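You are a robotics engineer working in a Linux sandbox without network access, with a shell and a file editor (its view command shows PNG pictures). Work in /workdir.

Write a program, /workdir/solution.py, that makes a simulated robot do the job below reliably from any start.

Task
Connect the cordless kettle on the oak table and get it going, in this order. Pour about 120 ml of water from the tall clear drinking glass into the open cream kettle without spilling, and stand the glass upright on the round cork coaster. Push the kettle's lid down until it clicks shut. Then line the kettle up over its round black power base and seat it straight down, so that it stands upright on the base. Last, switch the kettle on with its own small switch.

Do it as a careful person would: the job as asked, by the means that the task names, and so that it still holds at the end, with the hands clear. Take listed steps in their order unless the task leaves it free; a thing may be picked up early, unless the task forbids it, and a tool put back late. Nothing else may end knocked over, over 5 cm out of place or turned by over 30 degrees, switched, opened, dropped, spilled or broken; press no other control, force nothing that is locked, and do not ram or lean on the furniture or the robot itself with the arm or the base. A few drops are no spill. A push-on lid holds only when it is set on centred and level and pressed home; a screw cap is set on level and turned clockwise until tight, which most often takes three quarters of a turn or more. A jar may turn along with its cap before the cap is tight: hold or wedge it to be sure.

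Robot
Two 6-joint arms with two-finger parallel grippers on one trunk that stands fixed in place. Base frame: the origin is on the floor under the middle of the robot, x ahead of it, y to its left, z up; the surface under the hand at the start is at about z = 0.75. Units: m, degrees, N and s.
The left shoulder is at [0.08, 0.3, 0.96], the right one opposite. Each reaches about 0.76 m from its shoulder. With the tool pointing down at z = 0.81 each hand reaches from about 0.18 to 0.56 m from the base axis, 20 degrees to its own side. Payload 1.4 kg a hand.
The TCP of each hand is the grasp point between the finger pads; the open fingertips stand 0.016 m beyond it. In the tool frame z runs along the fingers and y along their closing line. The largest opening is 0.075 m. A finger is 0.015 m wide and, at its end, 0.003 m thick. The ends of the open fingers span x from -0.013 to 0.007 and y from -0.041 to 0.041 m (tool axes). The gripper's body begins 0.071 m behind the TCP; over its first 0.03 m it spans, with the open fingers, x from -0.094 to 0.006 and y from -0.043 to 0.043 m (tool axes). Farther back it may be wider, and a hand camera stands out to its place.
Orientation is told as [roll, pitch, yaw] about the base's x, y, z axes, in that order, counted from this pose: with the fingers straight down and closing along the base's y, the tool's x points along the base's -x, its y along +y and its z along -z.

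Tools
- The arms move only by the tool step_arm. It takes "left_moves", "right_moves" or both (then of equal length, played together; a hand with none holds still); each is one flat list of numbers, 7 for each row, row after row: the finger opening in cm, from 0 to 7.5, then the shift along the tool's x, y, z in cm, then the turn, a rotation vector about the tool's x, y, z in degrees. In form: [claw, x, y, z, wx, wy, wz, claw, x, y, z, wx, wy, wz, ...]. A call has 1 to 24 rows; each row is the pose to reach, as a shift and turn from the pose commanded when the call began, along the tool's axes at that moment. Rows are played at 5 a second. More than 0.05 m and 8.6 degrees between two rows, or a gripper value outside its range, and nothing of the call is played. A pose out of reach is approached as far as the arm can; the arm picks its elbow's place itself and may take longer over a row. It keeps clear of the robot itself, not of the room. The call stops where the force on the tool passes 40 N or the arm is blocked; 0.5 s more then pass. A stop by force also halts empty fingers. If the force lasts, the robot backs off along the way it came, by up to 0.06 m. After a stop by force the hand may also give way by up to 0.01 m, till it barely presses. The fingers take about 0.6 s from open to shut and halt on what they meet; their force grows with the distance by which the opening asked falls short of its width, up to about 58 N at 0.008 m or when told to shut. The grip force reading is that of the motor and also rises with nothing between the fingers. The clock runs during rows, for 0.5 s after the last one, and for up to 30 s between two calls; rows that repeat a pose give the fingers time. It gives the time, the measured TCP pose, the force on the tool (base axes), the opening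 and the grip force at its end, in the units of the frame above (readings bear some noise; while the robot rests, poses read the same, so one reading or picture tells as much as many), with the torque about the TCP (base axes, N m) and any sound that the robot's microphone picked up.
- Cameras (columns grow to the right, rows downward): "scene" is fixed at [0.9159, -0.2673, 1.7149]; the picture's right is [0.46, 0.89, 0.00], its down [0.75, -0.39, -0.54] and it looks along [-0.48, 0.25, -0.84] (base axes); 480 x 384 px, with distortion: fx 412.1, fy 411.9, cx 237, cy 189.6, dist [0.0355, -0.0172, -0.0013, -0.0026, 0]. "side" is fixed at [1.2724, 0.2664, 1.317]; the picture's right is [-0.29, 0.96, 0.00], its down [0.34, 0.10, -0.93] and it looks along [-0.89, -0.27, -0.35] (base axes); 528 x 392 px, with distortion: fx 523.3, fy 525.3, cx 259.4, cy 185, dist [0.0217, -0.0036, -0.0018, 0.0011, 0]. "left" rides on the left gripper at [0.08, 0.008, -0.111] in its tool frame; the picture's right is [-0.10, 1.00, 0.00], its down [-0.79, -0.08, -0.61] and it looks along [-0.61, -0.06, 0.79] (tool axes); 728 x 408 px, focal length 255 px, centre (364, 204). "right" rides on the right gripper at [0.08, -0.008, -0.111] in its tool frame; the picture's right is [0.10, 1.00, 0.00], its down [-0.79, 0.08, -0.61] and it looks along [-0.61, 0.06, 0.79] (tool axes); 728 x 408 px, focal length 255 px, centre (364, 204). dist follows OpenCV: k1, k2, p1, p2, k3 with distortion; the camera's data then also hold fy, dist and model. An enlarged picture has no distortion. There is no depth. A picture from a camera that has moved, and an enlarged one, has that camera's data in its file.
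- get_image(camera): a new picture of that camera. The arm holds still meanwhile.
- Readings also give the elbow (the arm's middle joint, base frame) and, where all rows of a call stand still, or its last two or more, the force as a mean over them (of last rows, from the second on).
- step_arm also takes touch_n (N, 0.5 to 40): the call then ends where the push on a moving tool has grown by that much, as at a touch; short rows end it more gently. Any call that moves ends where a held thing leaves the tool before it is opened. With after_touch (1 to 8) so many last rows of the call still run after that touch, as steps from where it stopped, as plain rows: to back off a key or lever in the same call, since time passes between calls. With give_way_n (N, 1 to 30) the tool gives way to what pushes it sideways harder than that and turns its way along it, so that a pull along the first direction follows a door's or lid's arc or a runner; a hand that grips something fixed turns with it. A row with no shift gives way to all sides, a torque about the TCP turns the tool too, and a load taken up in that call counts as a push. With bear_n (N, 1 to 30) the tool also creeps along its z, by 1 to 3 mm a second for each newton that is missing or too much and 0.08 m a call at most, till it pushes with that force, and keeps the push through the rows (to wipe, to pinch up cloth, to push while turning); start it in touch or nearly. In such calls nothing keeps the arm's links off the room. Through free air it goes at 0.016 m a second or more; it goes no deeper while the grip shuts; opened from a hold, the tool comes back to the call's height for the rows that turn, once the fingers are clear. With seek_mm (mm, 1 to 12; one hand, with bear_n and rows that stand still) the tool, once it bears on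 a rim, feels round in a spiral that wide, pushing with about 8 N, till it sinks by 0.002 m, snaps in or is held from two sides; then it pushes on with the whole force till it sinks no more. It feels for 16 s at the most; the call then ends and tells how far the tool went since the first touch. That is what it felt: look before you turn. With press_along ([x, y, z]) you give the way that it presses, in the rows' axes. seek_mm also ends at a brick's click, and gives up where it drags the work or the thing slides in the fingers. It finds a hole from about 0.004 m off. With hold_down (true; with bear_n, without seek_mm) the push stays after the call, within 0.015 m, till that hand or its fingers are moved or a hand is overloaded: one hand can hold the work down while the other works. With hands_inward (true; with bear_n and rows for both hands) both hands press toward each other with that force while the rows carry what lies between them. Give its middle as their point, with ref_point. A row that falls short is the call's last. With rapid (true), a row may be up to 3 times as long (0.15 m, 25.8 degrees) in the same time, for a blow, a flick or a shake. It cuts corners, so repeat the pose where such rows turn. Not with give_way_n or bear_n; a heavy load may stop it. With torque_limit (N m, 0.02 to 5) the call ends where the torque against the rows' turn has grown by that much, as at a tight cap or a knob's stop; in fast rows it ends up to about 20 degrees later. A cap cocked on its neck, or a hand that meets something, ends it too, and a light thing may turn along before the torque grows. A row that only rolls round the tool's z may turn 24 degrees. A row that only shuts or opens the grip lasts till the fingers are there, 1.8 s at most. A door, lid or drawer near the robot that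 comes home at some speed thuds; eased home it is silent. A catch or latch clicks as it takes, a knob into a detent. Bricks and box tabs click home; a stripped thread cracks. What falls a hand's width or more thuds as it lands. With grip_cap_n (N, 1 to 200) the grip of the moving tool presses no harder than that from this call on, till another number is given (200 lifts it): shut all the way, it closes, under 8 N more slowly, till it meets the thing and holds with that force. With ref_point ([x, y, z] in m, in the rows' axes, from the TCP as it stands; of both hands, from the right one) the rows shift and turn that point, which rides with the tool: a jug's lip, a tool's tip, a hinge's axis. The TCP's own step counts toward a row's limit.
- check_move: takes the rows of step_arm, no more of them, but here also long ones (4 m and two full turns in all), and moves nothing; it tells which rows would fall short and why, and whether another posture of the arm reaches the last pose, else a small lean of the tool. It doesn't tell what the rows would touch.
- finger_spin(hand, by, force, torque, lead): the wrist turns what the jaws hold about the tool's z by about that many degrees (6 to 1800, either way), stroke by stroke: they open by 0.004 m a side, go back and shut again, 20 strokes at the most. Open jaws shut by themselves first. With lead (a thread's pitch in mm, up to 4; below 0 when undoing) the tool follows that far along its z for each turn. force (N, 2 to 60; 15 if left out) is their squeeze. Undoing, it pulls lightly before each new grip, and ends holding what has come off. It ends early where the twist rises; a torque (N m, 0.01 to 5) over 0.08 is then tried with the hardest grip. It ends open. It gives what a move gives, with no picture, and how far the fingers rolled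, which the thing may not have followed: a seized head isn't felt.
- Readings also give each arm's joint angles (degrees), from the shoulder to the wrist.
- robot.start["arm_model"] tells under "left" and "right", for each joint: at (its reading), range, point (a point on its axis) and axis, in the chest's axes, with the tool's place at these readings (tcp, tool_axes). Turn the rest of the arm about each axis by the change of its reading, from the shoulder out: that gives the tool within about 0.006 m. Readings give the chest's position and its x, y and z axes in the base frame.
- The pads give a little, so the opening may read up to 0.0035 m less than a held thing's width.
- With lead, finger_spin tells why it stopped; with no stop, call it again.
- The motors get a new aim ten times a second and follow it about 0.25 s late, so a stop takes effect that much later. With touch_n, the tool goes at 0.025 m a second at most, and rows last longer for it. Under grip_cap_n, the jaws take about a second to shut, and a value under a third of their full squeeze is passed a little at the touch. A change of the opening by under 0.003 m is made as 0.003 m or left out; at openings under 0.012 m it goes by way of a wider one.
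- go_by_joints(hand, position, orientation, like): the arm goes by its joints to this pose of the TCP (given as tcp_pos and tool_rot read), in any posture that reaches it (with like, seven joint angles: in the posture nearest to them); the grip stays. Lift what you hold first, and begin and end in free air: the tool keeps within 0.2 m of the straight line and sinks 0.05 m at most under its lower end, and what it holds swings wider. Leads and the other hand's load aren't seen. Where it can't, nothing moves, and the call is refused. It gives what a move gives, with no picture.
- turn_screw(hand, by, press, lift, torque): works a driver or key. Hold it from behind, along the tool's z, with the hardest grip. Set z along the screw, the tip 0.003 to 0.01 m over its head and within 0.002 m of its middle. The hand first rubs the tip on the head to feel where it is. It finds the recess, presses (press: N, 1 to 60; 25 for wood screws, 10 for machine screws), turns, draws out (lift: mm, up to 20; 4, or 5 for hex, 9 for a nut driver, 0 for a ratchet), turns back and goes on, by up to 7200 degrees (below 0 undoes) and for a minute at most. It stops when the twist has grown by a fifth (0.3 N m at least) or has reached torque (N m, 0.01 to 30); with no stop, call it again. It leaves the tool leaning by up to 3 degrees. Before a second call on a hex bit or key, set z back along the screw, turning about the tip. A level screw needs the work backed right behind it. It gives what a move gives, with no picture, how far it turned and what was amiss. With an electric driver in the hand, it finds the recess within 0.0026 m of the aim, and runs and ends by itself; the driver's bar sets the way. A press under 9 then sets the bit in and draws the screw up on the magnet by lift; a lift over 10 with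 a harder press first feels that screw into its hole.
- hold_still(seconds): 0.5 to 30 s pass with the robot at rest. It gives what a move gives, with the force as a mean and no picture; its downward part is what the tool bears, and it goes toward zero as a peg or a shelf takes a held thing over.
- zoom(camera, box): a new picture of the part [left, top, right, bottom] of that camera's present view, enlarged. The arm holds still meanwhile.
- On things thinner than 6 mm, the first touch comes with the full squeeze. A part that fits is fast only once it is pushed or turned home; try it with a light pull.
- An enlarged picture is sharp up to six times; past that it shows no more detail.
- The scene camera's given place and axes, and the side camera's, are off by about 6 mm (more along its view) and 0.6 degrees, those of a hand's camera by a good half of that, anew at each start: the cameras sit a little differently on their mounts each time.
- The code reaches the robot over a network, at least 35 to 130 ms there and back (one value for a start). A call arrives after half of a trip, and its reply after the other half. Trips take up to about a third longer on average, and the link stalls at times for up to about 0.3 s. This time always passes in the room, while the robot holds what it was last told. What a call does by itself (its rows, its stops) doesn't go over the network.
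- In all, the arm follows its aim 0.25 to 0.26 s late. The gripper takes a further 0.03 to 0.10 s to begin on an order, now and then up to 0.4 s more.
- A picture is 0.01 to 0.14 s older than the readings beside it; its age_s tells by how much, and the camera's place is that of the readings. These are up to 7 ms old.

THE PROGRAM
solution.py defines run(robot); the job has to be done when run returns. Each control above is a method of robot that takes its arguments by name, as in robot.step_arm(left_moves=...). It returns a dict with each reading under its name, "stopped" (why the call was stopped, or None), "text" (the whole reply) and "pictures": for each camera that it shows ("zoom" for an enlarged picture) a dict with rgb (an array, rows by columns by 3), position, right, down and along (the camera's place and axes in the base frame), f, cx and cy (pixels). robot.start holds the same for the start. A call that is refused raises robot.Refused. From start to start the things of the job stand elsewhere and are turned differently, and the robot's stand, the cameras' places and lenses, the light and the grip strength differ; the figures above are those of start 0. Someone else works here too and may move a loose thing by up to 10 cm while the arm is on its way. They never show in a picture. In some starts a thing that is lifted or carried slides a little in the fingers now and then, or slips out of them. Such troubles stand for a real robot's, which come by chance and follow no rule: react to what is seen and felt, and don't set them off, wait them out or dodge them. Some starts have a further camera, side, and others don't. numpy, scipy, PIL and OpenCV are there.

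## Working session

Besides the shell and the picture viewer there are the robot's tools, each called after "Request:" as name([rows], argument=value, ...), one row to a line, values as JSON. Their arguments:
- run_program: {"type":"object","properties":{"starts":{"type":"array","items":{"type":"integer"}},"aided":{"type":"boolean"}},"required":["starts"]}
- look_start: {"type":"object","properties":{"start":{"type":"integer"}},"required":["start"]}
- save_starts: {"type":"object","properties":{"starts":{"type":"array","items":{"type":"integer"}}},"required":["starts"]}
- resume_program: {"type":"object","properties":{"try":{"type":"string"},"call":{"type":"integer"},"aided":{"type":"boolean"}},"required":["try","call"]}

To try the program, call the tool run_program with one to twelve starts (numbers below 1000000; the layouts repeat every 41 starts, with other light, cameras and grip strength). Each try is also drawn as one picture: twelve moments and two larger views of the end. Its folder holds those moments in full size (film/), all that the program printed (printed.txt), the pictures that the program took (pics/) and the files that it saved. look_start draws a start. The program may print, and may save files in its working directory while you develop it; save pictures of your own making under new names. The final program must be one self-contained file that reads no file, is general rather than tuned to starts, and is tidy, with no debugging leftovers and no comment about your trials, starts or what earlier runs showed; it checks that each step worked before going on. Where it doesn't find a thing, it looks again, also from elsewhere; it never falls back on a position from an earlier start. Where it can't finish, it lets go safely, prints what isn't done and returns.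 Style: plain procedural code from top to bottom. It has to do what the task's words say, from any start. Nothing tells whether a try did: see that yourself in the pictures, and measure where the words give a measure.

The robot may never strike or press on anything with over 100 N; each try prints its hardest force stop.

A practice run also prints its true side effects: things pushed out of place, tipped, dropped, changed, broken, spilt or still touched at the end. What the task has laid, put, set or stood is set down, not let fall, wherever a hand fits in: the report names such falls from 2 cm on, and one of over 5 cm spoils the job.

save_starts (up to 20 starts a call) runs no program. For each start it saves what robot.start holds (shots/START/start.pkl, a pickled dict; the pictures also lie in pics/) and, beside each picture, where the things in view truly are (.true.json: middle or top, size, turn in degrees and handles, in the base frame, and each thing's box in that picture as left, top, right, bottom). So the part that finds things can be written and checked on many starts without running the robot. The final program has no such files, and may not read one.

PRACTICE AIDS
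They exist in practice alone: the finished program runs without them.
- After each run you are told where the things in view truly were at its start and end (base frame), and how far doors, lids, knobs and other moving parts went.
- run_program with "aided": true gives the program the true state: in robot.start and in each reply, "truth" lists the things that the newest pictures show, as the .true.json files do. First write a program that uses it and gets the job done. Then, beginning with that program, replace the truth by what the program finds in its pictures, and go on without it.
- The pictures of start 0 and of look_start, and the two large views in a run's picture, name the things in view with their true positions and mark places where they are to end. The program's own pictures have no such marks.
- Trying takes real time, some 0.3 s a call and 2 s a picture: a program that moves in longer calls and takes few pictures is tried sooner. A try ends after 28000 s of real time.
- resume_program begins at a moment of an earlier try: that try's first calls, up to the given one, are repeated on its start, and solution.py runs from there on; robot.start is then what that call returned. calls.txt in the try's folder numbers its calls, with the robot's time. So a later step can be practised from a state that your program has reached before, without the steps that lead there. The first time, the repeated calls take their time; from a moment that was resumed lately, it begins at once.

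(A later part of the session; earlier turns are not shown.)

Request:
run_program(starts=[0,1,3,5,10,11,12,19], aided=true)

```text
start 0: the program ran to its end; ended at 235 s after 166 calls; force stops 0; side effects: none; picture: runs/021_start0/film.png
truly, at the start (base frame, m): tall glass middle [0.517, -0.22, 0.838], turned -179.0 degrees; kettle middle [0.548, -0.017, 0.848], turned 136.0 degrees; coaster middle [0.619, -0.216, 0.753], turned 92.0 degrees; kettle lid middle [0.532, -0.002, 1.006], turned to 81.8 degrees (shut 0.0, open 82.0); kettle base top [0.431, 0.361, 0.767], turned -53.0 degrees; kettle switch middle [0.598, 0.069, 0.772], turned to 0.0 degrees (shut 0.0, open 14.0); sugar bowl lid middle [0.43, -0.36, 0.826], turned 90.0 degrees; sugar bowl middle [0.43, -0.36, 0.782], turned 90.0 degrees; kettle base middle [0.431, 0.361, 0.761], turned -53.0 degrees; kettle base cord middle [0.451, 0.4, 0.79]; kettle plug middle [0.42, 0.508, 0.89], turned 0.0 degrees; water jug middle [0.45, -0.6, 0.855], turned 120.0 degrees; upholstery button middle [0.675, -0.39, 0.758], turned 90.0 degrees; iron plug middle [0.67, 0.508, 0.89], turned 0.0 degrees; lid middle [0.71, -0.6, 0.839], turned 90.0 degrees; dial middle [0.6, -0.68, 0.798], turned to 0.0 degrees (shut 0.0, open 355.0)
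truly, at the end (base frame, m): tall glass middle [0.626, -0.219, 0.844], turned -173.0 degrees; kettle middle [0.417, 0.335, 0.867], turned -116.0 degrees; coaster middle [0.619, -0.216, 0.753], turned 92.0 degrees; kettle lid middle [0.424, 0.356, 0.969], turned to -0.0 degrees (shut 0.0, open 82.0); kettle base top [0.431, 0.363, 0.767], turned -55.0 degrees; kettle switch middle [0.326, 0.359, 0.777], turned to 14.0 degrees (shut 0.0, open 14.0); kettle plug middle [0.42, 0.508, 0.89], turned 0.0 degrees; sugar bowl lid middle [0.43, -0.36, 0.826], turned 90.0 degrees; sugar bowl middle [0.43, -0.36, 0.782], turned 90.0 degrees; kettle base middle [0.431, 0.363, 0.761], turned -55.0 degrees; kettle base cord middle [0.452, 0.404, 0.782]
truly, parts that move: kettle lid turns from 0 (shut) to 82 (open) degrees: 81.8 at the start, -0 to 81.8 on the way, -0 at the end; kettle switch turns from 0 (shut) to 14 (open) degrees: 0 at the start, 0 to 14 on the way, 14 at the end; dial turns from 0 (shut) to 355 (open) degrees: 0 at the start, 0 to 0 on the way, 0 at the end; iron heat dial turns from 0 (shut) to 270 (open) degrees: 0 at the start, 0 to 0 on the way, 0 at the end
Poured about 117 ml.
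All steps are done.
calls 166 sim 234.5 real 836 cpu 46

start 1: the program ran to its end; ended at 262 s after 188 calls; force stops 0; side effects: none; picture: runs/021_start1/film.png
truly, at the start (base frame, m): tall glass middle [0.3, -0.296, 0.838], turned -166.0 degrees; kettle middle [0.437, -0.112, 0.848], turned 0.0 degrees; coaster middle [0.484, -0.305, 0.753], turned -172.0 degrees; kettle lid middle [0.459, -0.112, 1.006], turned to 81.8 degrees (shut 0.0, open 82.0); kettle base top [0.428, 0.279, 0.767], turned 98.0 degrees; kettle switch middle [0.461, -0.209, 0.772], turned to 0.0 degrees (shut 0.0, open 14.0); kettle base middle [0.428, 0.279, 0.761], turned 98.0 degrees; sugar bowl lid middle [0.33, -0.41, 0.826], turned 90.0 degrees; sugar bowl middle [0.33, -0.41, 0.782], turned 90.0 degrees; kettle plug middle [0.32, 0.458, 0.89], turned 0.0 degrees; kettle base cord middle [0.311, 0.416, 0.775]; iron plug middle [0.57, 0.458, 0.89], turned 0.0 degrees; upholstery button middle [0.575, -0.44, 0.758], turned 90.0 degrees; upholstery button middle [0.62, -0.5, 0.758], turned 90.0 degrees; upholstery button middle [0.57, -0.55, 0.758], turned 90.0 degrees; armrest cover middle [0.72, -0.216, 0.765], its own corners [[0.844, -0.373, 0.765], [0.843, -0.079, 0.765], [0.616, -0.069, 0.769], [0.616, -0.361, 0.766]], 100% lying open
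truly, at the end (base frame, m): tall glass middle [0.493, -0.31, 0.844], turned -103.0 degrees; kettle middle [0.403, 0.256, 0.864], turned -129.0 degrees; coaster middle [0.484, -0.305, 0.753], turned -172.0 degrees; kettle lid middle [0.422, 0.277, 0.965], turned to -0.0 degrees (shut 0.0, open 82.0); kettle base top [0.428, 0.279, 0.767], turned 98.0 degrees; kettle switch middle [0.315, 0.298, 0.779], turned to 14.0 degrees (shut 0.0, open 14.0); kettle plug middle [0.32, 0.458, 0.89], turned 0.0 degrees; sugar bowl lid middle [0.33, -0.41, 0.826], turned 90.0 degrees; kettle base cord middle [0.311, 0.416, 0.775]; sugar bowl middle [0.33, -0.41, 0.782], turned 90.0 degrees; kettle base middle [0.428, 0.279, 0.761], turned 98.0 degrees; iron plug middle [0.57, 0.458, 0.89], turned 0.0 degrees
truly, parts that move: kettle lid turns from 0 (shut) to 82 (open) degrees: 81.8 at the start, -0 to 82 on the way, -0 at the end; kettle switch turns from 0 (shut) to 14 (open) degrees: 0 at the start, 0 to 14 on the way, 14 at the end; iron heat dial turns from 0 (shut) to 270 (open) degrees: 0 at the start, 0 to 0 on the way, 0 at the end
Poured about 118 ml.
All steps are done.
calls 188 sim 261.7 real 878 cpu 45

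start 3: the program ran to its end; ended at 280 s after 194 calls; force stops 0; side effects: none; picture: runs/021_start3/film.png
truly, at the start (base frame, m): tall glass middle [0.393, -0.133, 0.838], turned -177.0 degrees; kettle middle [0.531, 0.001, 0.848], turned 3.0 degrees; coaster middle [0.578, -0.216, 0.753], turned -17.0 degrees; kettle lid middle [0.553, 0.003, 1.006], turned to 81.8 degrees (shut 0.0, open 82.0); kettle base top [0.431, 0.411, 0.767], turned -150.0 degrees; kettle switch middle [0.56, -0.094, 0.772], turned to 0.0 degrees (shut 0.0, open 14.0); sugar bowl lid middle [0.43, -0.31, 0.826], turned 90.0 degrees; sugar bowl middle [0.43, -0.31, 0.782], turned 90.0 degrees; kettle base cord middle [0.381, 0.441, 0.791]; kettle base middle [0.431, 0.411, 0.761], turned -150.0 degrees; kettle plug middle [0.42, 0.558, 0.89], turned 0.0 degrees; water jug middle [0.45, -0.55, 0.855], turned 120.0 degrees; upholstery button middle [0.675, -0.34, 0.758], turned 90.0 degrees; upholstery button middle [0.72, -0.4, 0.758], turned 90.0 degrees; iron plug middle [0.67, 0.558, 0.89], turned 0.0 degrees; dial middle [0.6, -0.63, 0.798], turned to 0.0 degrees (shut 0.0, open 355.0)
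truly, at the end (base frame, m): tall glass middle [0.585, -0.218, 0.844], turned 106.0 degrees; kettle middle [0.426, 0.381, 0.866], turned -113.0 degrees; coaster middle [0.578, -0.216, 0.753], turned -17.0 degrees; kettle lid middle [0.441, 0.404, 0.967], turned to -0.0 degrees (shut 0.0, open 82.0); kettle base top [0.43, 0.411, 0.767], turned -150.0 degrees; kettle switch middle [0.326, 0.399, 0.785], turned to 14.0 degrees (shut 0.0, open 14.0); sugar bowl lid middle [0.43, -0.31, 0.826], turned 90.0 degrees; sugar bowl middle [0.43, -0.31, 0.782], turned 90.0 degrees; kettle base cord middle [0.382, 0.445, 0.784]; kettle plug middle [0.42, 0.558, 0.89], turned 0.0 degrees; kettle base middle [0.43, 0.411, 0.761], turned -150.0 degrees; water jug middle [0.45, -0.55, 0.855], turned 120.0 degrees
truly, parts that move: kettle lid turns from 0 (shut) to 82 (open) degrees: 81.8 at the start, -0 to 81.9 on the way, -0 at the end; kettle switch turns from 0 (shut) to 14 (open) degrees: 0 at the start, 0 to 14 on the way, 14 at the end; dial turns from 0 (shut) to 355 (open) degrees: 0 at the start, 0 to 0 on the way, 0 at the end; iron heat dial turns from 0 (shut) to 270 (open) degrees: 0 at the start, 0 to 0 on the way, 0 at the end
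Poured about 122 ml.
All steps are done.
calls 194 sim 279.8 real 942 cpu 49

start 5: the program ran to its end; ended at 267 s after 179 calls; force stops 0; side effects: none; picture: runs/021_start5/film.png
truly, at the start (base frame, m): tall glass middle [0.491, -0.224, 0.838], turned -97.0 degrees; kettle middle [0.557, -0.059, 0.848], turned 7.0 degrees; coaster middle [0.616, -0.227, 0.753], turned 16.0 degrees; kettle lid middle [0.579, -0.056, 1.006], turned to 81.8 degrees (shut 0.0, open 82.0); kettle base top [0.602, 0.279, 0.767], turned 102.0 degrees; kettle switch middle [0.593, -0.152, 0.772], turned to 0.0 degrees (shut 0.0, open 14.0); kettle base cord middle [0.497, 0.417, 0.775]; kettle plug middle [0.52, 0.458, 0.89], turned 0.0 degrees; kettle base middle [0.602, 0.279, 0.761], turned 102.0 degrees; sugar bowl lid middle [0.53, -0.41, 0.826], turned 90.0 degrees; sugar bowl middle [0.53, -0.41, 0.782], turned 90.0 degrees; iron plug middle [0.77, 0.458, 0.89], turned 0.0 degrees; water jug middle [0.55, -0.65, 0.855], turned 120.0 degrees
truly, at the end (base frame, m): tall glass middle [0.623, -0.23, 0.844], turned -123.0 degrees; kettle middle [0.581, 0.257, 0.864], turned -130.0 degrees; coaster middle [0.616, -0.227, 0.753], turned 16.0 degrees; kettle lid middle [0.599, 0.278, 0.965], turned to -0.0 degrees (shut 0.0, open 82.0); kettle base top [0.602, 0.279, 0.767], turned 102.0 degrees; kettle switch middle [0.493, 0.3, 0.779], turned to 14.0 degrees (shut 0.0, open 14.0); kettle plug middle [0.52, 0.458, 0.89], turned 0.0 degrees; sugar bowl lid middle [0.53, -0.41, 0.826], turned 90.0 degrees; kettle base cord middle [0.497, 0.417, 0.775]; sugar bowl middle [0.53, -0.41, 0.782], turned 90.0 degrees
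truly, parts that move: kettle lid turns from 0 (shut) to 82 (open) degrees: 81.8 at the start, -0 to 81.9 on the way, -0 at the end; kettle switch turns from 0 (shut) to 14 (open) degrees: 0 at the start, 0 to 14 on the way, 14 at the end; iron heat dial turns from 0 (shut) to 270 (open) degrees: 0 at the start, 0 to 0 on the way, 0 at the end
Poured about 125 ml.
All steps are done.
calls 179 sim 266.6 real 838 cpu 53

start 10: the program ran to its end; ended at 230 s after 165 calls; force stops 0; side effects: none; picture: runs/021_start10/film.png
truly, at the start (base frame, m): tall glass middle [0.473, -0.222, 0.838], turned -160.0 degrees; kettle middle [0.555, -0.06, 0.848], turned 175.0 degrees; coaster middle [0.62, -0.245, 0.753], turned 95.0 degrees; kettle lid middle [0.533, -0.059, 1.006], turned to 81.8 degrees (shut 0.0, open 82.0); kettle base top [0.535, 0.26, 0.767], turned 11.0 degrees; kettle switch middle [0.54, 0.038, 0.772], turned to 0.0 degrees (shut 0.0, open 14.0); kettle base middle [0.535, 0.26, 0.761], turned 11.0 degrees; sugar bowl lid middle [0.48, -0.36, 0.826], turned 90.0 degrees; sugar bowl middle [0.48, -0.36, 0.782], turned 90.0 degrees; kettle plug middle [0.47, 0.508, 0.89], turned 0.0 degrees; kettle base cord middle [0.546, 0.421, 0.783]; water jug middle [0.5, -0.6, 0.855], turned 120.0 degrees; iron plug middle [0.72, 0.508, 0.89], turned 0.0 degrees; upholstery button middle [0.725, -0.39, 0.758], turned 90.0 degrees
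truly, at the end (base frame, m): tall glass middle [0.628, -0.251, 0.844], turned 154.0 degrees; kettle middle [0.517, 0.235, 0.864], turned -129.0 degrees; coaster middle [0.62, -0.245, 0.753], turned 95.0 degrees; kettle lid middle [0.535, 0.257, 0.965], turned to -0.0 degrees (shut 0.0, open 82.0); kettle base top [0.535, 0.26, 0.767], turned 11.0 degrees; kettle switch middle [0.428, 0.278, 0.779], turned to 14.0 degrees (shut 0.0, open 14.0); sugar bowl lid middle [0.48, -0.36, 0.826], turned 90.0 degrees; kettle plug middle [0.47, 0.508, 0.89], turned 0.0 degrees; sugar bowl middle [0.48, -0.36, 0.782], turned 90.0 degrees; kettle base middle [0.535, 0.26, 0.761], turned 11.0 degrees; kettle base cord middle [0.546, 0.421, 0.783]
truly, parts that move: kettle lid turns from 0 (shut) to 82 (open) degrees: 81.8 at the start, -0 to 81.9 on the way, -0 at the end; kettle switch turns from 0 (shut) to 14 (open) degrees: 0 at the start, 0 to 14 on the way, 14 at the end; iron heat dial turns from 0 (shut) to 270 (open) degrees: 0 at the start, 0 to 0 on the way, 0 at the end
Poured about 113 ml.
All steps are done.
calls 165 sim 230.3 real 777 cpu 46

start 11: the program ran to its end; ended at 249 s after 167 calls; force stops 0; side effects: none; picture: runs/021_start11/film.png
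truly, at the start (base frame, m): tall glass middle [0.447, -0.252, 0.838], turned 32.0 degrees; kettle middle [0.458, -0.088, 0.848], turned 169.0 degrees; coaster middle [0.604, -0.29, 0.753], turned 170.0 degrees; kettle lid middle [0.437, -0.084, 1.006], turned to 81.8 degrees (shut 0.0, open 82.0); kettle base top [0.44, 0.253, 0.767], turned 61.0 degrees; kettle switch middle [0.454, 0.012, 0.772], turned to 0.0 degrees (shut 0.0, open 14.0); kettle base middle [0.44, 0.253, 0.761], turned 61.0 degrees; kettle plug middle [0.42, 0.458, 0.89], turned 0.0 degrees; kettle base cord middle [0.402, 0.417, 0.774]; sugar bowl lid middle [0.43, -0.41, 0.826], turned 90.0 degrees; sugar bowl middle [0.43, -0.41, 0.782], turned 90.0 degrees; iron plug middle [0.67, 0.458, 0.89], turned 0.0 degrees; water jug middle [0.45, -0.65, 0.855], turned 120.0 degrees; upholstery button middle [0.675, -0.44, 0.758], turned 90.0 degrees
truly, at the end (base frame, m): tall glass middle [0.609, -0.29, 0.844], turned 39.0 degrees; kettle middle [0.419, 0.229, 0.864], turned -129.0 degrees; coaster middle [0.604, -0.29, 0.753], turned 170.0 degrees; kettle lid middle [0.437, 0.25, 0.965], turned to -0.0 degrees (shut 0.0, open 82.0); kettle base top [0.44, 0.253, 0.767], turned 61.0 degrees; kettle switch middle [0.33, 0.271, 0.779], turned to 14.0 degrees (shut 0.0, open 14.0); kettle plug middle [0.42, 0.458, 0.89], turned 0.0 degrees; sugar bowl lid middle [0.43, -0.41, 0.826], turned 90.0 degrees; kettle base cord middle [0.402, 0.417, 0.774]; kettle base middle [0.44, 0.253, 0.761], turned 61.0 degrees; sugar bowl middle [0.43, -0.41, 0.782], turned 90.0 degrees
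truly, parts that move: kettle lid turns from 0 (shut) to 82 (open) degrees: 81.8 at the start, -0 to 81.9 on the way, -0 at the end; kettle switch turns from 0 (shut) to 14 (open) degrees: 0 at the start, 0 to 14 on the way, 14 at the end; iron heat dial turns from 0 (shut) to 270 (open) degrees: 0 at the start, 0 to 0 on the way, 0 at the end
Poured about 115 ml.
All steps are done.
calls 167 sim 248.9 real 780 cpu 46

start 12: the program ran to its end; ended at 213 s after 156 calls; force stops 0; side effects: none; picture: runs/021_start12/film.png
truly, at the start (base frame, m): tall glass middle [0.391, -0.31, 0.838], turned -79.0 degrees; kettle middle [0.459, -0.045, 0.848], turned 60.0 degrees; coaster middle [0.554, -0.331, 0.753], turned -178.0 degrees; kettle lid middle [0.469, -0.026, 1.006], turned to 81.8 degrees (shut 0.0, open 82.0); kettle base top [0.538, 0.299, 0.767], turned -146.0 degrees; kettle switch middle [0.554, -0.072, 0.772], turned to 0.0 degrees (shut 0.0, open 14.0); kettle base cord middle [0.442, 0.33, 0.789]; kettle plug middle [0.42, 0.458, 0.89], turned 0.0 degrees; kettle base middle [0.538, 0.299, 0.761], turned -146.0 degrees; water jug middle [0.45, -0.65, 0.855], turned 120.0 degrees; sugar bowl lid middle [0.43, -0.41, 0.826], turned 90.0 degrees; sugar bowl middle [0.43, -0.41, 0.782], turned 90.0 degrees; iron plug middle [0.67, 0.458, 0.89], turned 0.0 degrees; spray bottle middle [0.42, -0.86, 0.885], turned 70.0 degrees; upholstery button middle [0.67, -0.55, 0.758], turned 90.0 degrees; upholstery button middle [0.675, -0.44, 0.758], turned 90.0 degrees
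truly, at the end (base frame, m): tall glass middle [0.56, -0.334, 0.844], turned -65.0 degrees; kettle middle [0.52, 0.275, 0.864], turned -124.0 degrees; coaster middle [0.554, -0.331, 0.753], turned -178.0 degrees; kettle lid middle [0.536, 0.298, 0.965], turned to -0.0 degrees (shut 0.0, open 82.0); kettle base top [0.538, 0.299, 0.767], turned -146.0 degrees; kettle switch middle [0.427, 0.308, 0.779], turned to 13.9 degrees (shut 0.0, open 14.0); kettle plug middle [0.42, 0.458, 0.89], turned 0.0 degrees; sugar bowl lid middle [0.43, -0.41, 0.826], turned 90.0 degrees; kettle base cord middle [0.443, 0.332, 0.786]; sugar bowl middle [0.43, -0.41, 0.782], turned 90.0 degrees; kettle base middle [0.538, 0.299, 0.761], turned -146.0 degrees
truly, parts that move: kettle lid turns from 0 (shut) to 82 (open) degrees: 81.8 at the start, -0 to 81.9 on the way, -0 at the end; kettle switch turns from 0 (shut) to 14 (open) degrees: 0 at the start, 0 to 13.9 on the way, 13.9 at the end; iron heat dial turns from 0 (shut) to 270 (open) degrees: 0 at the start, 0 to 0 on the way, 0 at the end
Poured about 115 ml.
All steps are done.
calls 156 sim 213.4 real 731 cpu 46

start 19: the program ran to its end; ended at 282 s after 199 calls; force stops 0; side effects: none; picture: runs/021_start19/film.png
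truly, at the start (base frame, m): tall glass middle [0.328, -0.257, 0.838], turned 20.0 degrees; kettle middle [0.495, -0.008, 0.848], turned 35.0 degrees; coaster middle [0.533, -0.216, 0.753], turned -84.0 degrees; kettle lid middle [0.512, 0.005, 1.006], turned to 81.8 degrees (shut 0.0, open 82.0); kettle base top [0.398, 0.327, 0.767], turned -166.0 degrees; kettle switch middle [0.569, -0.074, 0.772], turned to 0.0 degrees (shut 0.0, open 14.0); sugar bowl lid middle [0.38, -0.36, 0.826], turned 90.0 degrees; sugar bowl middle [0.38, -0.36, 0.782], turned 90.0 degrees; kettle base middle [0.398, 0.327, 0.761], turned -166.0 degrees; kettle base cord middle [0.333, 0.385, 0.791]; kettle plug middle [0.37, 0.508, 0.89], turned 0.0 degrees; upholstery button middle [0.625, -0.39, 0.758], turned 90.0 degrees; iron plug middle [0.62, 0.508, 0.89], turned 0.0 degrees; water jug middle [0.4, -0.6, 0.855], turned 120.0 degrees; upholstery button middle [0.62, -0.5, 0.758], turned 90.0 degrees; upholstery button middle [0.67, -0.45, 0.758], turned 90.0 degrees
truly, at the end (base frame, m): tall glass middle [0.531, -0.214, 0.844], turned -10.0 degrees; kettle middle [0.383, 0.299, 0.864], turned -120.0 degrees; coaster middle [0.533, -0.216, 0.753], turned -84.0 degrees; kettle lid middle [0.397, 0.323, 0.965], turned to -0.0 degrees (shut 0.0, open 82.0); kettle base top [0.398, 0.327, 0.767], turned -166.0 degrees; kettle switch middle [0.288, 0.327, 0.779], turned to 14.0 degrees (shut 0.0, open 14.0); kettle plug middle [0.37, 0.508, 0.89], turned 0.0 degrees; sugar bowl lid middle [0.38, -0.36, 0.826], turned 90.0 degrees; kettle base cord middle [0.333, 0.385, 0.791]; sugar bowl middle [0.38, -0.36, 0.782], turned 90.0 degrees; kettle base middle [0.398, 0.327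, 0.761], turned -166.0 degrees; water jug middle [0.4, -0.6, 0.855], turned 120.0 degrees
truly, parts that move: kettle lid turns from 0 (shut) to 82 (open) degrees: 81.8 at the start, -0 to 81.9 on the way, -0 at the end; kettle switch turns from 0 (shut) to 14 (open) degrees: 0 at the start, 0 to 14 on the way, 14 at the end; iron heat dial turns from 0 (shut) to 270 (open) degrees: 0 at the start, 0 to 0 on the way, 0 at the end
Poured about 120 ml.
Trouble with standing the glass on the coaster: the glass is not in the middle of the coaster.
All steps are done.
calls 199 sim 282.0 real 888 cpu 55
```

```bash
cd /workdir; ls; ls dev; wc -l src/* solution.py; ls -d run* tries* 2>/dev/null | head
```

```text
dev
pics
runs
shots
solution.py
src
start0
v
Da.pkl
Db.pkl
an2.py
an3.py
an4.py
blk.py
bodyfit.py
bodyfit2.py
cal0.py
e1.py
e10.py
e11.py
e2.py
e3.py
e4.py
e5.py
e6.py
e7.py
e8.py
e9.py
ed.py
err0.pkl
fake.py
fall.sh
fit.pkl
fitshape.py
fk.py
harness.py
kin.py
lagm.py
lib.py
lv.py
lvset.py
lvtest.py
lvtest2.py
mk.sh
mont.py
o1.txt
o2.txt
plan0.py
plan0c.py
s1.py
shape.py
show.py
st1.py
st2.py
st3.py
st4.py
st5.py
t1.py
t2.py
t3.py
t4.py
t5.py
t6.py
t7.py
t8.py
t9.py
ta.py
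tb.py
tc.py
td.py
te.py
tf.py
tg.py
th.py
ti.py
tj.py
tk.py
tl.py
tm.py
truth.py
vis0.py
why.py
x_block.py
x_body.py
xcal.py
xload.py
xmove.py
   332 src/p1.py
   371 src/p2.py
   277 src/p3.py
   226 src/p4.py
   558 src/p5.py
  1831 solution.py
  3595 total
runs
```

```bash
cd /workdir; cat src/p1*
```

```text
"""Fill the kettle from the glass, shut its lid, seat it on its base and switch it on.

Lengths are in metres and angles in radians, unless a name or comment says otherwise.
Poses are 4 x 4 matrices in the base frame; most helpers take whole arrays of them.
"""
import cv2
import numpy as np
from scipy.sparse.csgraph import dijkstra
from scipy.spatial import ConvexHull
from scipy.spatial.transform import Rotation

DEG = np.pi / 180
TABLE = 0.75
HANDS = {"left": 1.0, "right": -1.0}

# What the program knows at the moment: the robot, its last reply and the estimates.
now = {}


# ---------------------------------------------------------------- geometry

def unit(v):
    return v / np.maximum(np.linalg.norm(v, axis=-1, keepdims=True), 1e-12)


def wrap(angle):
    return (angle + np.pi) % (2 * np.pi) - np.pi


def rot(axis, angle):
    angle = np.asarray(angle, float)
    i, j = (axis + 1) % 3, (axis + 2) % 3
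    T = np.zeros(angle.shape + (4, 4)) + np.eye(4)
    T[..., i, i] = T[..., j, j] = np.cos(angle)
    T[..., j, i], T[..., i, j] = np.sin(angle), -np.sin(angle)
    return T


def at(x=0.0, y=0.0, z=0.0):
    x, y, z = np.broadcast_arrays(x, y, z)
    T = np.zeros(x.shape + (4, 4)) + np.eye(4)
    T[..., 0, 3], T[..., 1, 3], T[..., 2, 3] = x, y, z
    return T


def pose_of(six):
    """Poses from x, y, z and the turns about x, y and z."""
    x, y, z, a, b, c = np.moveaxis(six, -1, 0)
    return at(x, y, z) @ rot(0, a) @ rot(1, b) @ rot(2, c)


def six_of(T):
    return np.r_[T[:3, 3], Rotation.from_matrix(T[:3, :3]).as_euler("XYZ")]


def inv(T):
    return np.linalg.inv(T)


def place(T, points):
    return points @ np.swapaxes(T[..., :3, :3], -1, -2) + T[..., None, :3, 3]


def pointing(heading, down):
    """Tool axes with the fingers along a heading, that far below level, closing sideways."""
    return rot(2, heading) @ rot(1, np.pi / 2 + np.asarray(down))


def yaw_of(T):
    return np.arctan2(T[..., 1, 0], T[..., 0, 0])


def tilt_of(T):
    return np.arccos(np.clip(T[..., 2, 2], -1, 1))


def apart(A, B):
    """The level distance between two poses."""
    return np.linalg.norm(A[..., :2, 3] - B[..., :2, 3], axis=-1)


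def turn_between(A, B):
    return Rotation.from_matrix(A[:3, :3].T @ B[:3, :3]).as_rotvec()


def line(A, B, step=0.02, angle=5 * DEG):
    """Evenly spaced poses after A, up to B."""
    turn, shift = turn_between(A, B), B[:3, 3] - A[:3, 3]
    count = int(max(np.linalg.norm(shift) / step, np.linalg.norm(turn) / angle)) + 1
    t = np.arange(1, count + 1)[:, None] / count
    poses = at(*(A[:3, 3] + t * shift).T)
    poses[:, :3, :3] = A[:3, :3] @ Rotation.from_rotvec(t * turn).as_matrix()
    return poses


def grid(*axes):
    """All combinations of the given values, as one flat array for each."""
    return [a.ravel() for a in np.meshgrid(*axes, indexing="ij")]


def rings(*radii_and_heights, count=48):
    a = np.arange(count) * 2 * np.pi / count
    return np.vstack([np.c_[r * np.cos(a), r * np.sin(a), z + 0 * a] for r, z in radii_and_heights])


# ---------------------------------------------------------------- the arms

UPPER_ARM, FOREARM, FOREARM_BEND, WRIST = 0.264, 0.25224, 13.76 * DEG, 0.074
WRIST_TO_TCP = at(0.0442, 0, 0.1664)
TCP_TO_TIP = at(z=0.016)
LOWEST = np.array([-120, -85, 28, -85, -83, -114]) * DEG
HIGHEST = np.array([120, 115, 171, 85, 83, 114]) * DEG
STIFFNESS = np.array([80, 80, 80, 10, 10, 10.0])  # N m per radian


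def arm_root(hand):
    return at(0.06, 0.3 * HANDS[hand], 0.96)


def links(hand, q):
    """Upper arm, forearm, wrist link and TCP for swing, lift, elbow, pitch, side and roll."""
    swing, lift, elbow, pitch, side, roll = np.moveaxis(q, -1, 0)
    upper = arm_root(hand) @ rot(2, swing) @ at(0.02) @ rot(1, lift)
    fore = upper @ at(z=UPPER_ARM) @ rot(1, elbow - FOREARM_BEND)
    wrist = fore @ at(z=FOREARM) @ rot(1, pitch + FOREARM_BEND)
    return upper, fore, wrist, wrist @ at(z=WRIST) @ rot(0, -side) @ rot(2, roll) @ WRIST_TO_TCP


def solve_arm(hand, T):
    """The elbow-up joint angles for a pose of the TCP; out of reach, the elbow is straight."""
    T = inv(arm_root(hand)) @ T @ inv(WRIST_TO_TCP)
    swing = np.arctan2(T[..., 1, 3], T[..., 0, 3])
    T = rot(2, -swing) @ T
    side = np.arcsin(np.clip(T[..., 1, 2], -1, 1))
    slope = np.arctan2(T[..., 0, 2], T[..., 2, 2])
    rest = rot(0, side) @ rot(1, -slope) @ T
    out, up = T[..., 0, 3] - 0.02 - WRIST * np.sin(slope), T[..., 2, 3] - WRIST * np.cos(slope)
    cosine = (out ** 2 + up ** 2 - UPPER_ARM ** 2 - FOREARM ** 2) / (2 * UPPER_ARM * FOREARM)
    bend = np.arccos(np.clip(cosine, -1, 1))
    lift = np.arctan2(out, up) - np.arctan2(FOREARM * np.sin(bend), UPPER_ARM + FOREARM * np.cos(bend))
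    elbow, roll = bend + FOREARM_BEND, np.arctan2(rest[..., 1, 0], rest[..., 0, 0])
    return np.stack([swing, lift, elbow, wrap(slope - lift - elbow), side, roll], -1)


def joint_room(q):
    return np.minimum(q - LOWEST, HIGHEST - q).min(-1)


def read_joints(hand):
    q, s = np.radians(now["reply"][hand + "_joint angles"]), HANDS[hand]
    return np.array([-s * q[0], q[1], q[3], q[4], s * (q[5] - np.pi / 2), -s * q[6]])


def read_opening(hand):
    return now["reply"][hand + "_grip_width"]


def sag_per_newton(hand, q, centre):
    """How far the soft joints give way to a weight that hangs at a point of the tool."""
    upper, fore, wrist, tool = links(hand, q)
    hub = wrist @ at(z=WRIST)
    weight = place(tool, centre[None])[..., 0, :]
    joints = [(upper, upper[..., :3, 1]), (fore, fore[..., :3, 1]), (wrist, wrist[..., :3, 1]),
              (hub, -wrist[..., :3, 0]), (hub, tool[..., :3, 2])]
    torques = [np.sum(axis * np.cross(weight - T[..., :3, 3], [0, 0, -1]), -1) for T, axis in joints]
    return np.stack([0 * torques[0]] + torques, -1) / STIFFNESS


# Balls (x, y, z, radius) that cover the gripper and the links, each in its own frame.
PALM = np.c_[np.array(grid(np.linspace(-0.091, 0.003, 5), np.linspace(-0.045, 0.045, 4), [-0.074, -0.095])).T,
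             np.full(40, 0.004)]
HAND_BACK = np.array([(-0.044, 0, z, 0.032) for z in (-0.12, -0.145, -0.17)]
                     + [(x, 0, -0.118, 0.008) for x in (0.01, 0.035, 0.06)] + [(0.087, 0, -0.119, 0.022)])
LINK_BALLS = [np.array([(0, 0, z, 0.05) for z in (0.03, 0.09, 0.15, 0.21, 0.264)]),
              np.array([(0, 0, z, 0.04) for z in (0.05, 0.1, 0.15, 0.2, 0.25)]),
              np.array([(0, 0, 0.04, 0.035), (-0.06, 0, 0.074, 0.035)])]
# Cuts through a finger: z, least x, greatest x, thickness.
FINGER_CUTS = [(0.016, -0.008, 0.006, 0.003), (0.0, -0.02, 0.008, 0.005), (-0.02, -0.033, 0.01, 0.01),
               (-0.04, -0.05, 0.012, 0.016), (-0.055, -0.07, 0.013, 0.02), (-0.067, -0.094, 0.014, 0.022)]
# The outline of a fingertip from the hand's camera: along its inner side, round its end and back.
FINGER_EDGE = np.array([(-0.029, 0, -0.021), (-0.0155, 0, 0.0045), (-0.0045, 0, 0.0155), (0.006, 0.0005, 0.016),
                        (0.006, 0.0023, 0.0158), (0.006, 0.0056, 0), (0.006, 0.0089, -0.015)])
CAMERA_SPOT = np.array([0.08, 0, -0.111])
WIDEST = 0.075


def finger_points(opening, side):
    return np.array([(x, side * (opening / 2 + y), z) for z, low, high, thick in FINGER_CUTS
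                     for x in np.linspace(low, high, int((high - low) / 0.03) + 2) for y in (0, thick)])


def arm_balls(hand, q):
    """Centres and radii of the balls that cover an arm, without its fingers."""
    groups = LINK_BALLS + [np.vstack([HAND_BACK, PALM])]
    centres = [place(stand(hand) @ T, balls[:, :3]) for T, balls in zip(links(hand, q), groups)]
    return np.concatenate(centres, -2), np.vstack(groups)[:, 3]


# ---------------------------------------------------------------- the things

# Each thing's origin is the middle of its foot. The kettle's x points to its handle.
GLASS_RADIUS, GLASS_HEIGHT, BORE, GLASS_FLOOR = 0.03, 0.176, 0.0281, 0.01
COASTER_HEIGHT = 0.006
BASE_RADIUS, BASE_SEAT, BASE_RIM = 0.0895, 0.017, 0.023
KETTLE_HEIGHT = 0.196
KETTLE_PROFILE = [(0.078, 0.0169), (0.078, 0.028), (0.0771, 0.04), (0.0724, 0.085), (0.0605, 0.19)]
HANDLE_PATH = np.array([(0.06, 0, 0.1782), (0.09, 0, 0.18), (0.105, 0, 0.1782), (0.1155, 0, 0.1695),
                        (0.1221, 0, 0.151), (0.1265, 0, 0.079), (0.1235, 0, 0.06), (0.114, 0, 0.0485),
                        (0.097, 0, 0.0418), (0.075, 0, 0.0372)])
HANDLE_RADIUS = 0.0112
LID_OPEN = 81.8 * DEG
SWITCH = rot(2, -60 * DEG) @ at(0.1124, 0, 0.0228)

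# How a part looks. Those from CLEAR on hide nothing; a mark is a dark spot, such as the open mouth.
DARK, CREAM, CORK, WHITE, CLEAR, RIM, MARK, GREY = range(8)


def lid_pose(angle):
    return at(0.062, 0, 0.199) @ rot(1, angle) @ at(-0.062, 0, -0.199)


def part(points, shade):
    """A convex part: its corners, its face planes and its shade."""
    planes = np.unique(ConvexHull(points, qhull_options="QJ").equations.round(4), axis=0)
    return points, planes, shade


def kettle_parts(lid):
    ball = HANDLE_RADIUS * rings(*[(np.cos(a), np.sin(a)) for a in np.arange(-3, 4) * 0.45], count=14)
    cover = rings((0.0585, 0.199), (0.0585, 0.2015), (0.0523, 0.1924))
    cover[:, 0] = np.maximum(cover[:, 0], -0.0419)
    knob = rings((0.01, 0.2173), (0.01, 0.2259), count=12) - [0.0129, 0, 0]
    paddle = np.array(grid([-0.0133, 0.0133], [-0.012, 0.012], [-0.0022, 0.0022])).T
    parts = [part(rings(*KETTLE_PROFILE), CREAM), part(rings((0.0775, 0.0024), (0.0785, 0.0169)), DARK),
             part(place(lid_pose(lid), cover), DARK), part(place(lid_pose(lid), knob), DARK),
             part(place(SWITCH, paddle), DARK)]
    parts += [part(np.vstack([a + ball, b + ball]), DARK) for a, b in zip(HANDLE_PATH, HANDLE_PATH[1:])]
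    return parts + [part(rings((0.055, 0.196), (0.055, 0.1962)), MARK)] * (lid > 0)


def all_parts(lid):
    bowl = rings((0.03, 0.0), (0.042, 0.018), (0.0445, 0.035), (0.04, 0.064), (0.025, 0.074), count=24)
    return {"kettle": kettle_parts(lid),
            "base": [part(rings((0.0902, 0.0026), (BASE_RADIUS, BASE_RIM)), DARK)],
            "coaster": [part(rings((0.05, 0.0005), (0.05, COASTER_HEIGHT)), CORK)],
            "glass": [part(rings((0.0295, 0.002), (0.0295, 0.17)), CLEAR),
                      part(rings((0.029, 0.1755), (0.029, GLASS_HEIGHT)), RIM)],
            "bowl": [part(bowl, WHITE)]}


# ---------------------------------------------------------------- the estimate

# One Gaussian estimate holds the errors of the arms (joint zeros, footing, camera mount), those
# of the fixed cameras, the error of the present picture alone, and the poses of the things.
THINGS = ["kettle", "base", "coaster", "glass", "bowl"]
SLOT = {"left": slice(0, 18), "right": slice(18, 36)}
SLOT.update({name: slice(36 + 6 * i, 42 + 6 * i) for i, name in enumerate(["scene", "side", "shake"] + THINGS)})
SIZE = SLOT[THINGS[-1]].stop


def spread(metres, degrees):
    return np.r_[np.broadcast_to(metres, 3), np.broadcast_to(degrees, 3) * DEG]


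def forget(name, value, sigma):
    """Replace one block of the estimate by a value that is only known that well."""
    slot = SLOT[name]
    now["x"][slot] = value
    now["P"][slot, :] = now["P"][:, slot] = 0
    now["P"][slot, slot] = np.diag(np.square(sigma) + 1e-12)


def loosen(name, sigma):
    now["P"] = now["P"].copy()
    now["P"][SLOT[name], SLOT[name]] += np.diag(np.square(sigma))


def set_lid(angle):
    now.update(lid=angle, parts=all_parts(angle))


def begin_estimate():
    now.update(x=np.zeros(SIZE), P=np.eye(SIZE) * 1e-12, known=set())
    set_lid(LID_OPEN)
    for hand in HANDS:
        forget(hand, 0, np.r_[np.array([1.2, 1.2, 1.2, 3, 3, 3]) * DEG, spread(0.007, 0.7), spread(0.003, 0.35)])
    for camera in ("scene", "side"):
        forget(camera, 0, spread([0.006, 0.006, 0.012], 0.5))


def stands_at(name, T, metres, degrees):
    """Note that a thing stands about at this place and heading, on the table or on what lies there."""
    six = np.array([T[0, 3], T[1, 3], TABLE, 0, 0, yaw_of(T)])
    sigma = spread([metres, metres, 0], [0, 0, degrees if name == "kettle" else 0])
    if name == "glass" and "coaster" in now["known"] and apart(T, pose("coaster")) < 0.045:
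        six[2] += COASTER_HEIGHT
    if name == "kettle" and "base" in now["known"] and apart(T, pose("base")) < 0.09:
        six[2] += BASE_SEAT + 0.002
        sigma += spread([0, 0, 0.003], [2.5, 2.5, 0])
    forget(name, six, sigma)
    now["known"].add(name)


def pose(name):
    return pose_of(now["x"][SLOT[name]])


def stand(hand, x=None):
    """The small pose by which the whole arm is out of place."""
    errors = (now["x"] if x is None else x)[..., SLOT[hand]]
    return arm_root(hand) @ pose_of(errors[..., 6:12]) @ inv(arm_root(hand))


def joint_zeros(hand):
    return now["x"][SLOT[hand]][:6]


def true_joints(hand):
    return read_joints(hand) + joint_zeros(hand)


def tool_at(hand, q):
    return stand(hand) @ links(hand, q)[3]


def joints_for(hand, T):
    return solve_arm(hand, inv(stand(hand)) @ T)


def tool_pose(hand):
    return tool_at(hand, true_joints(hand))
```

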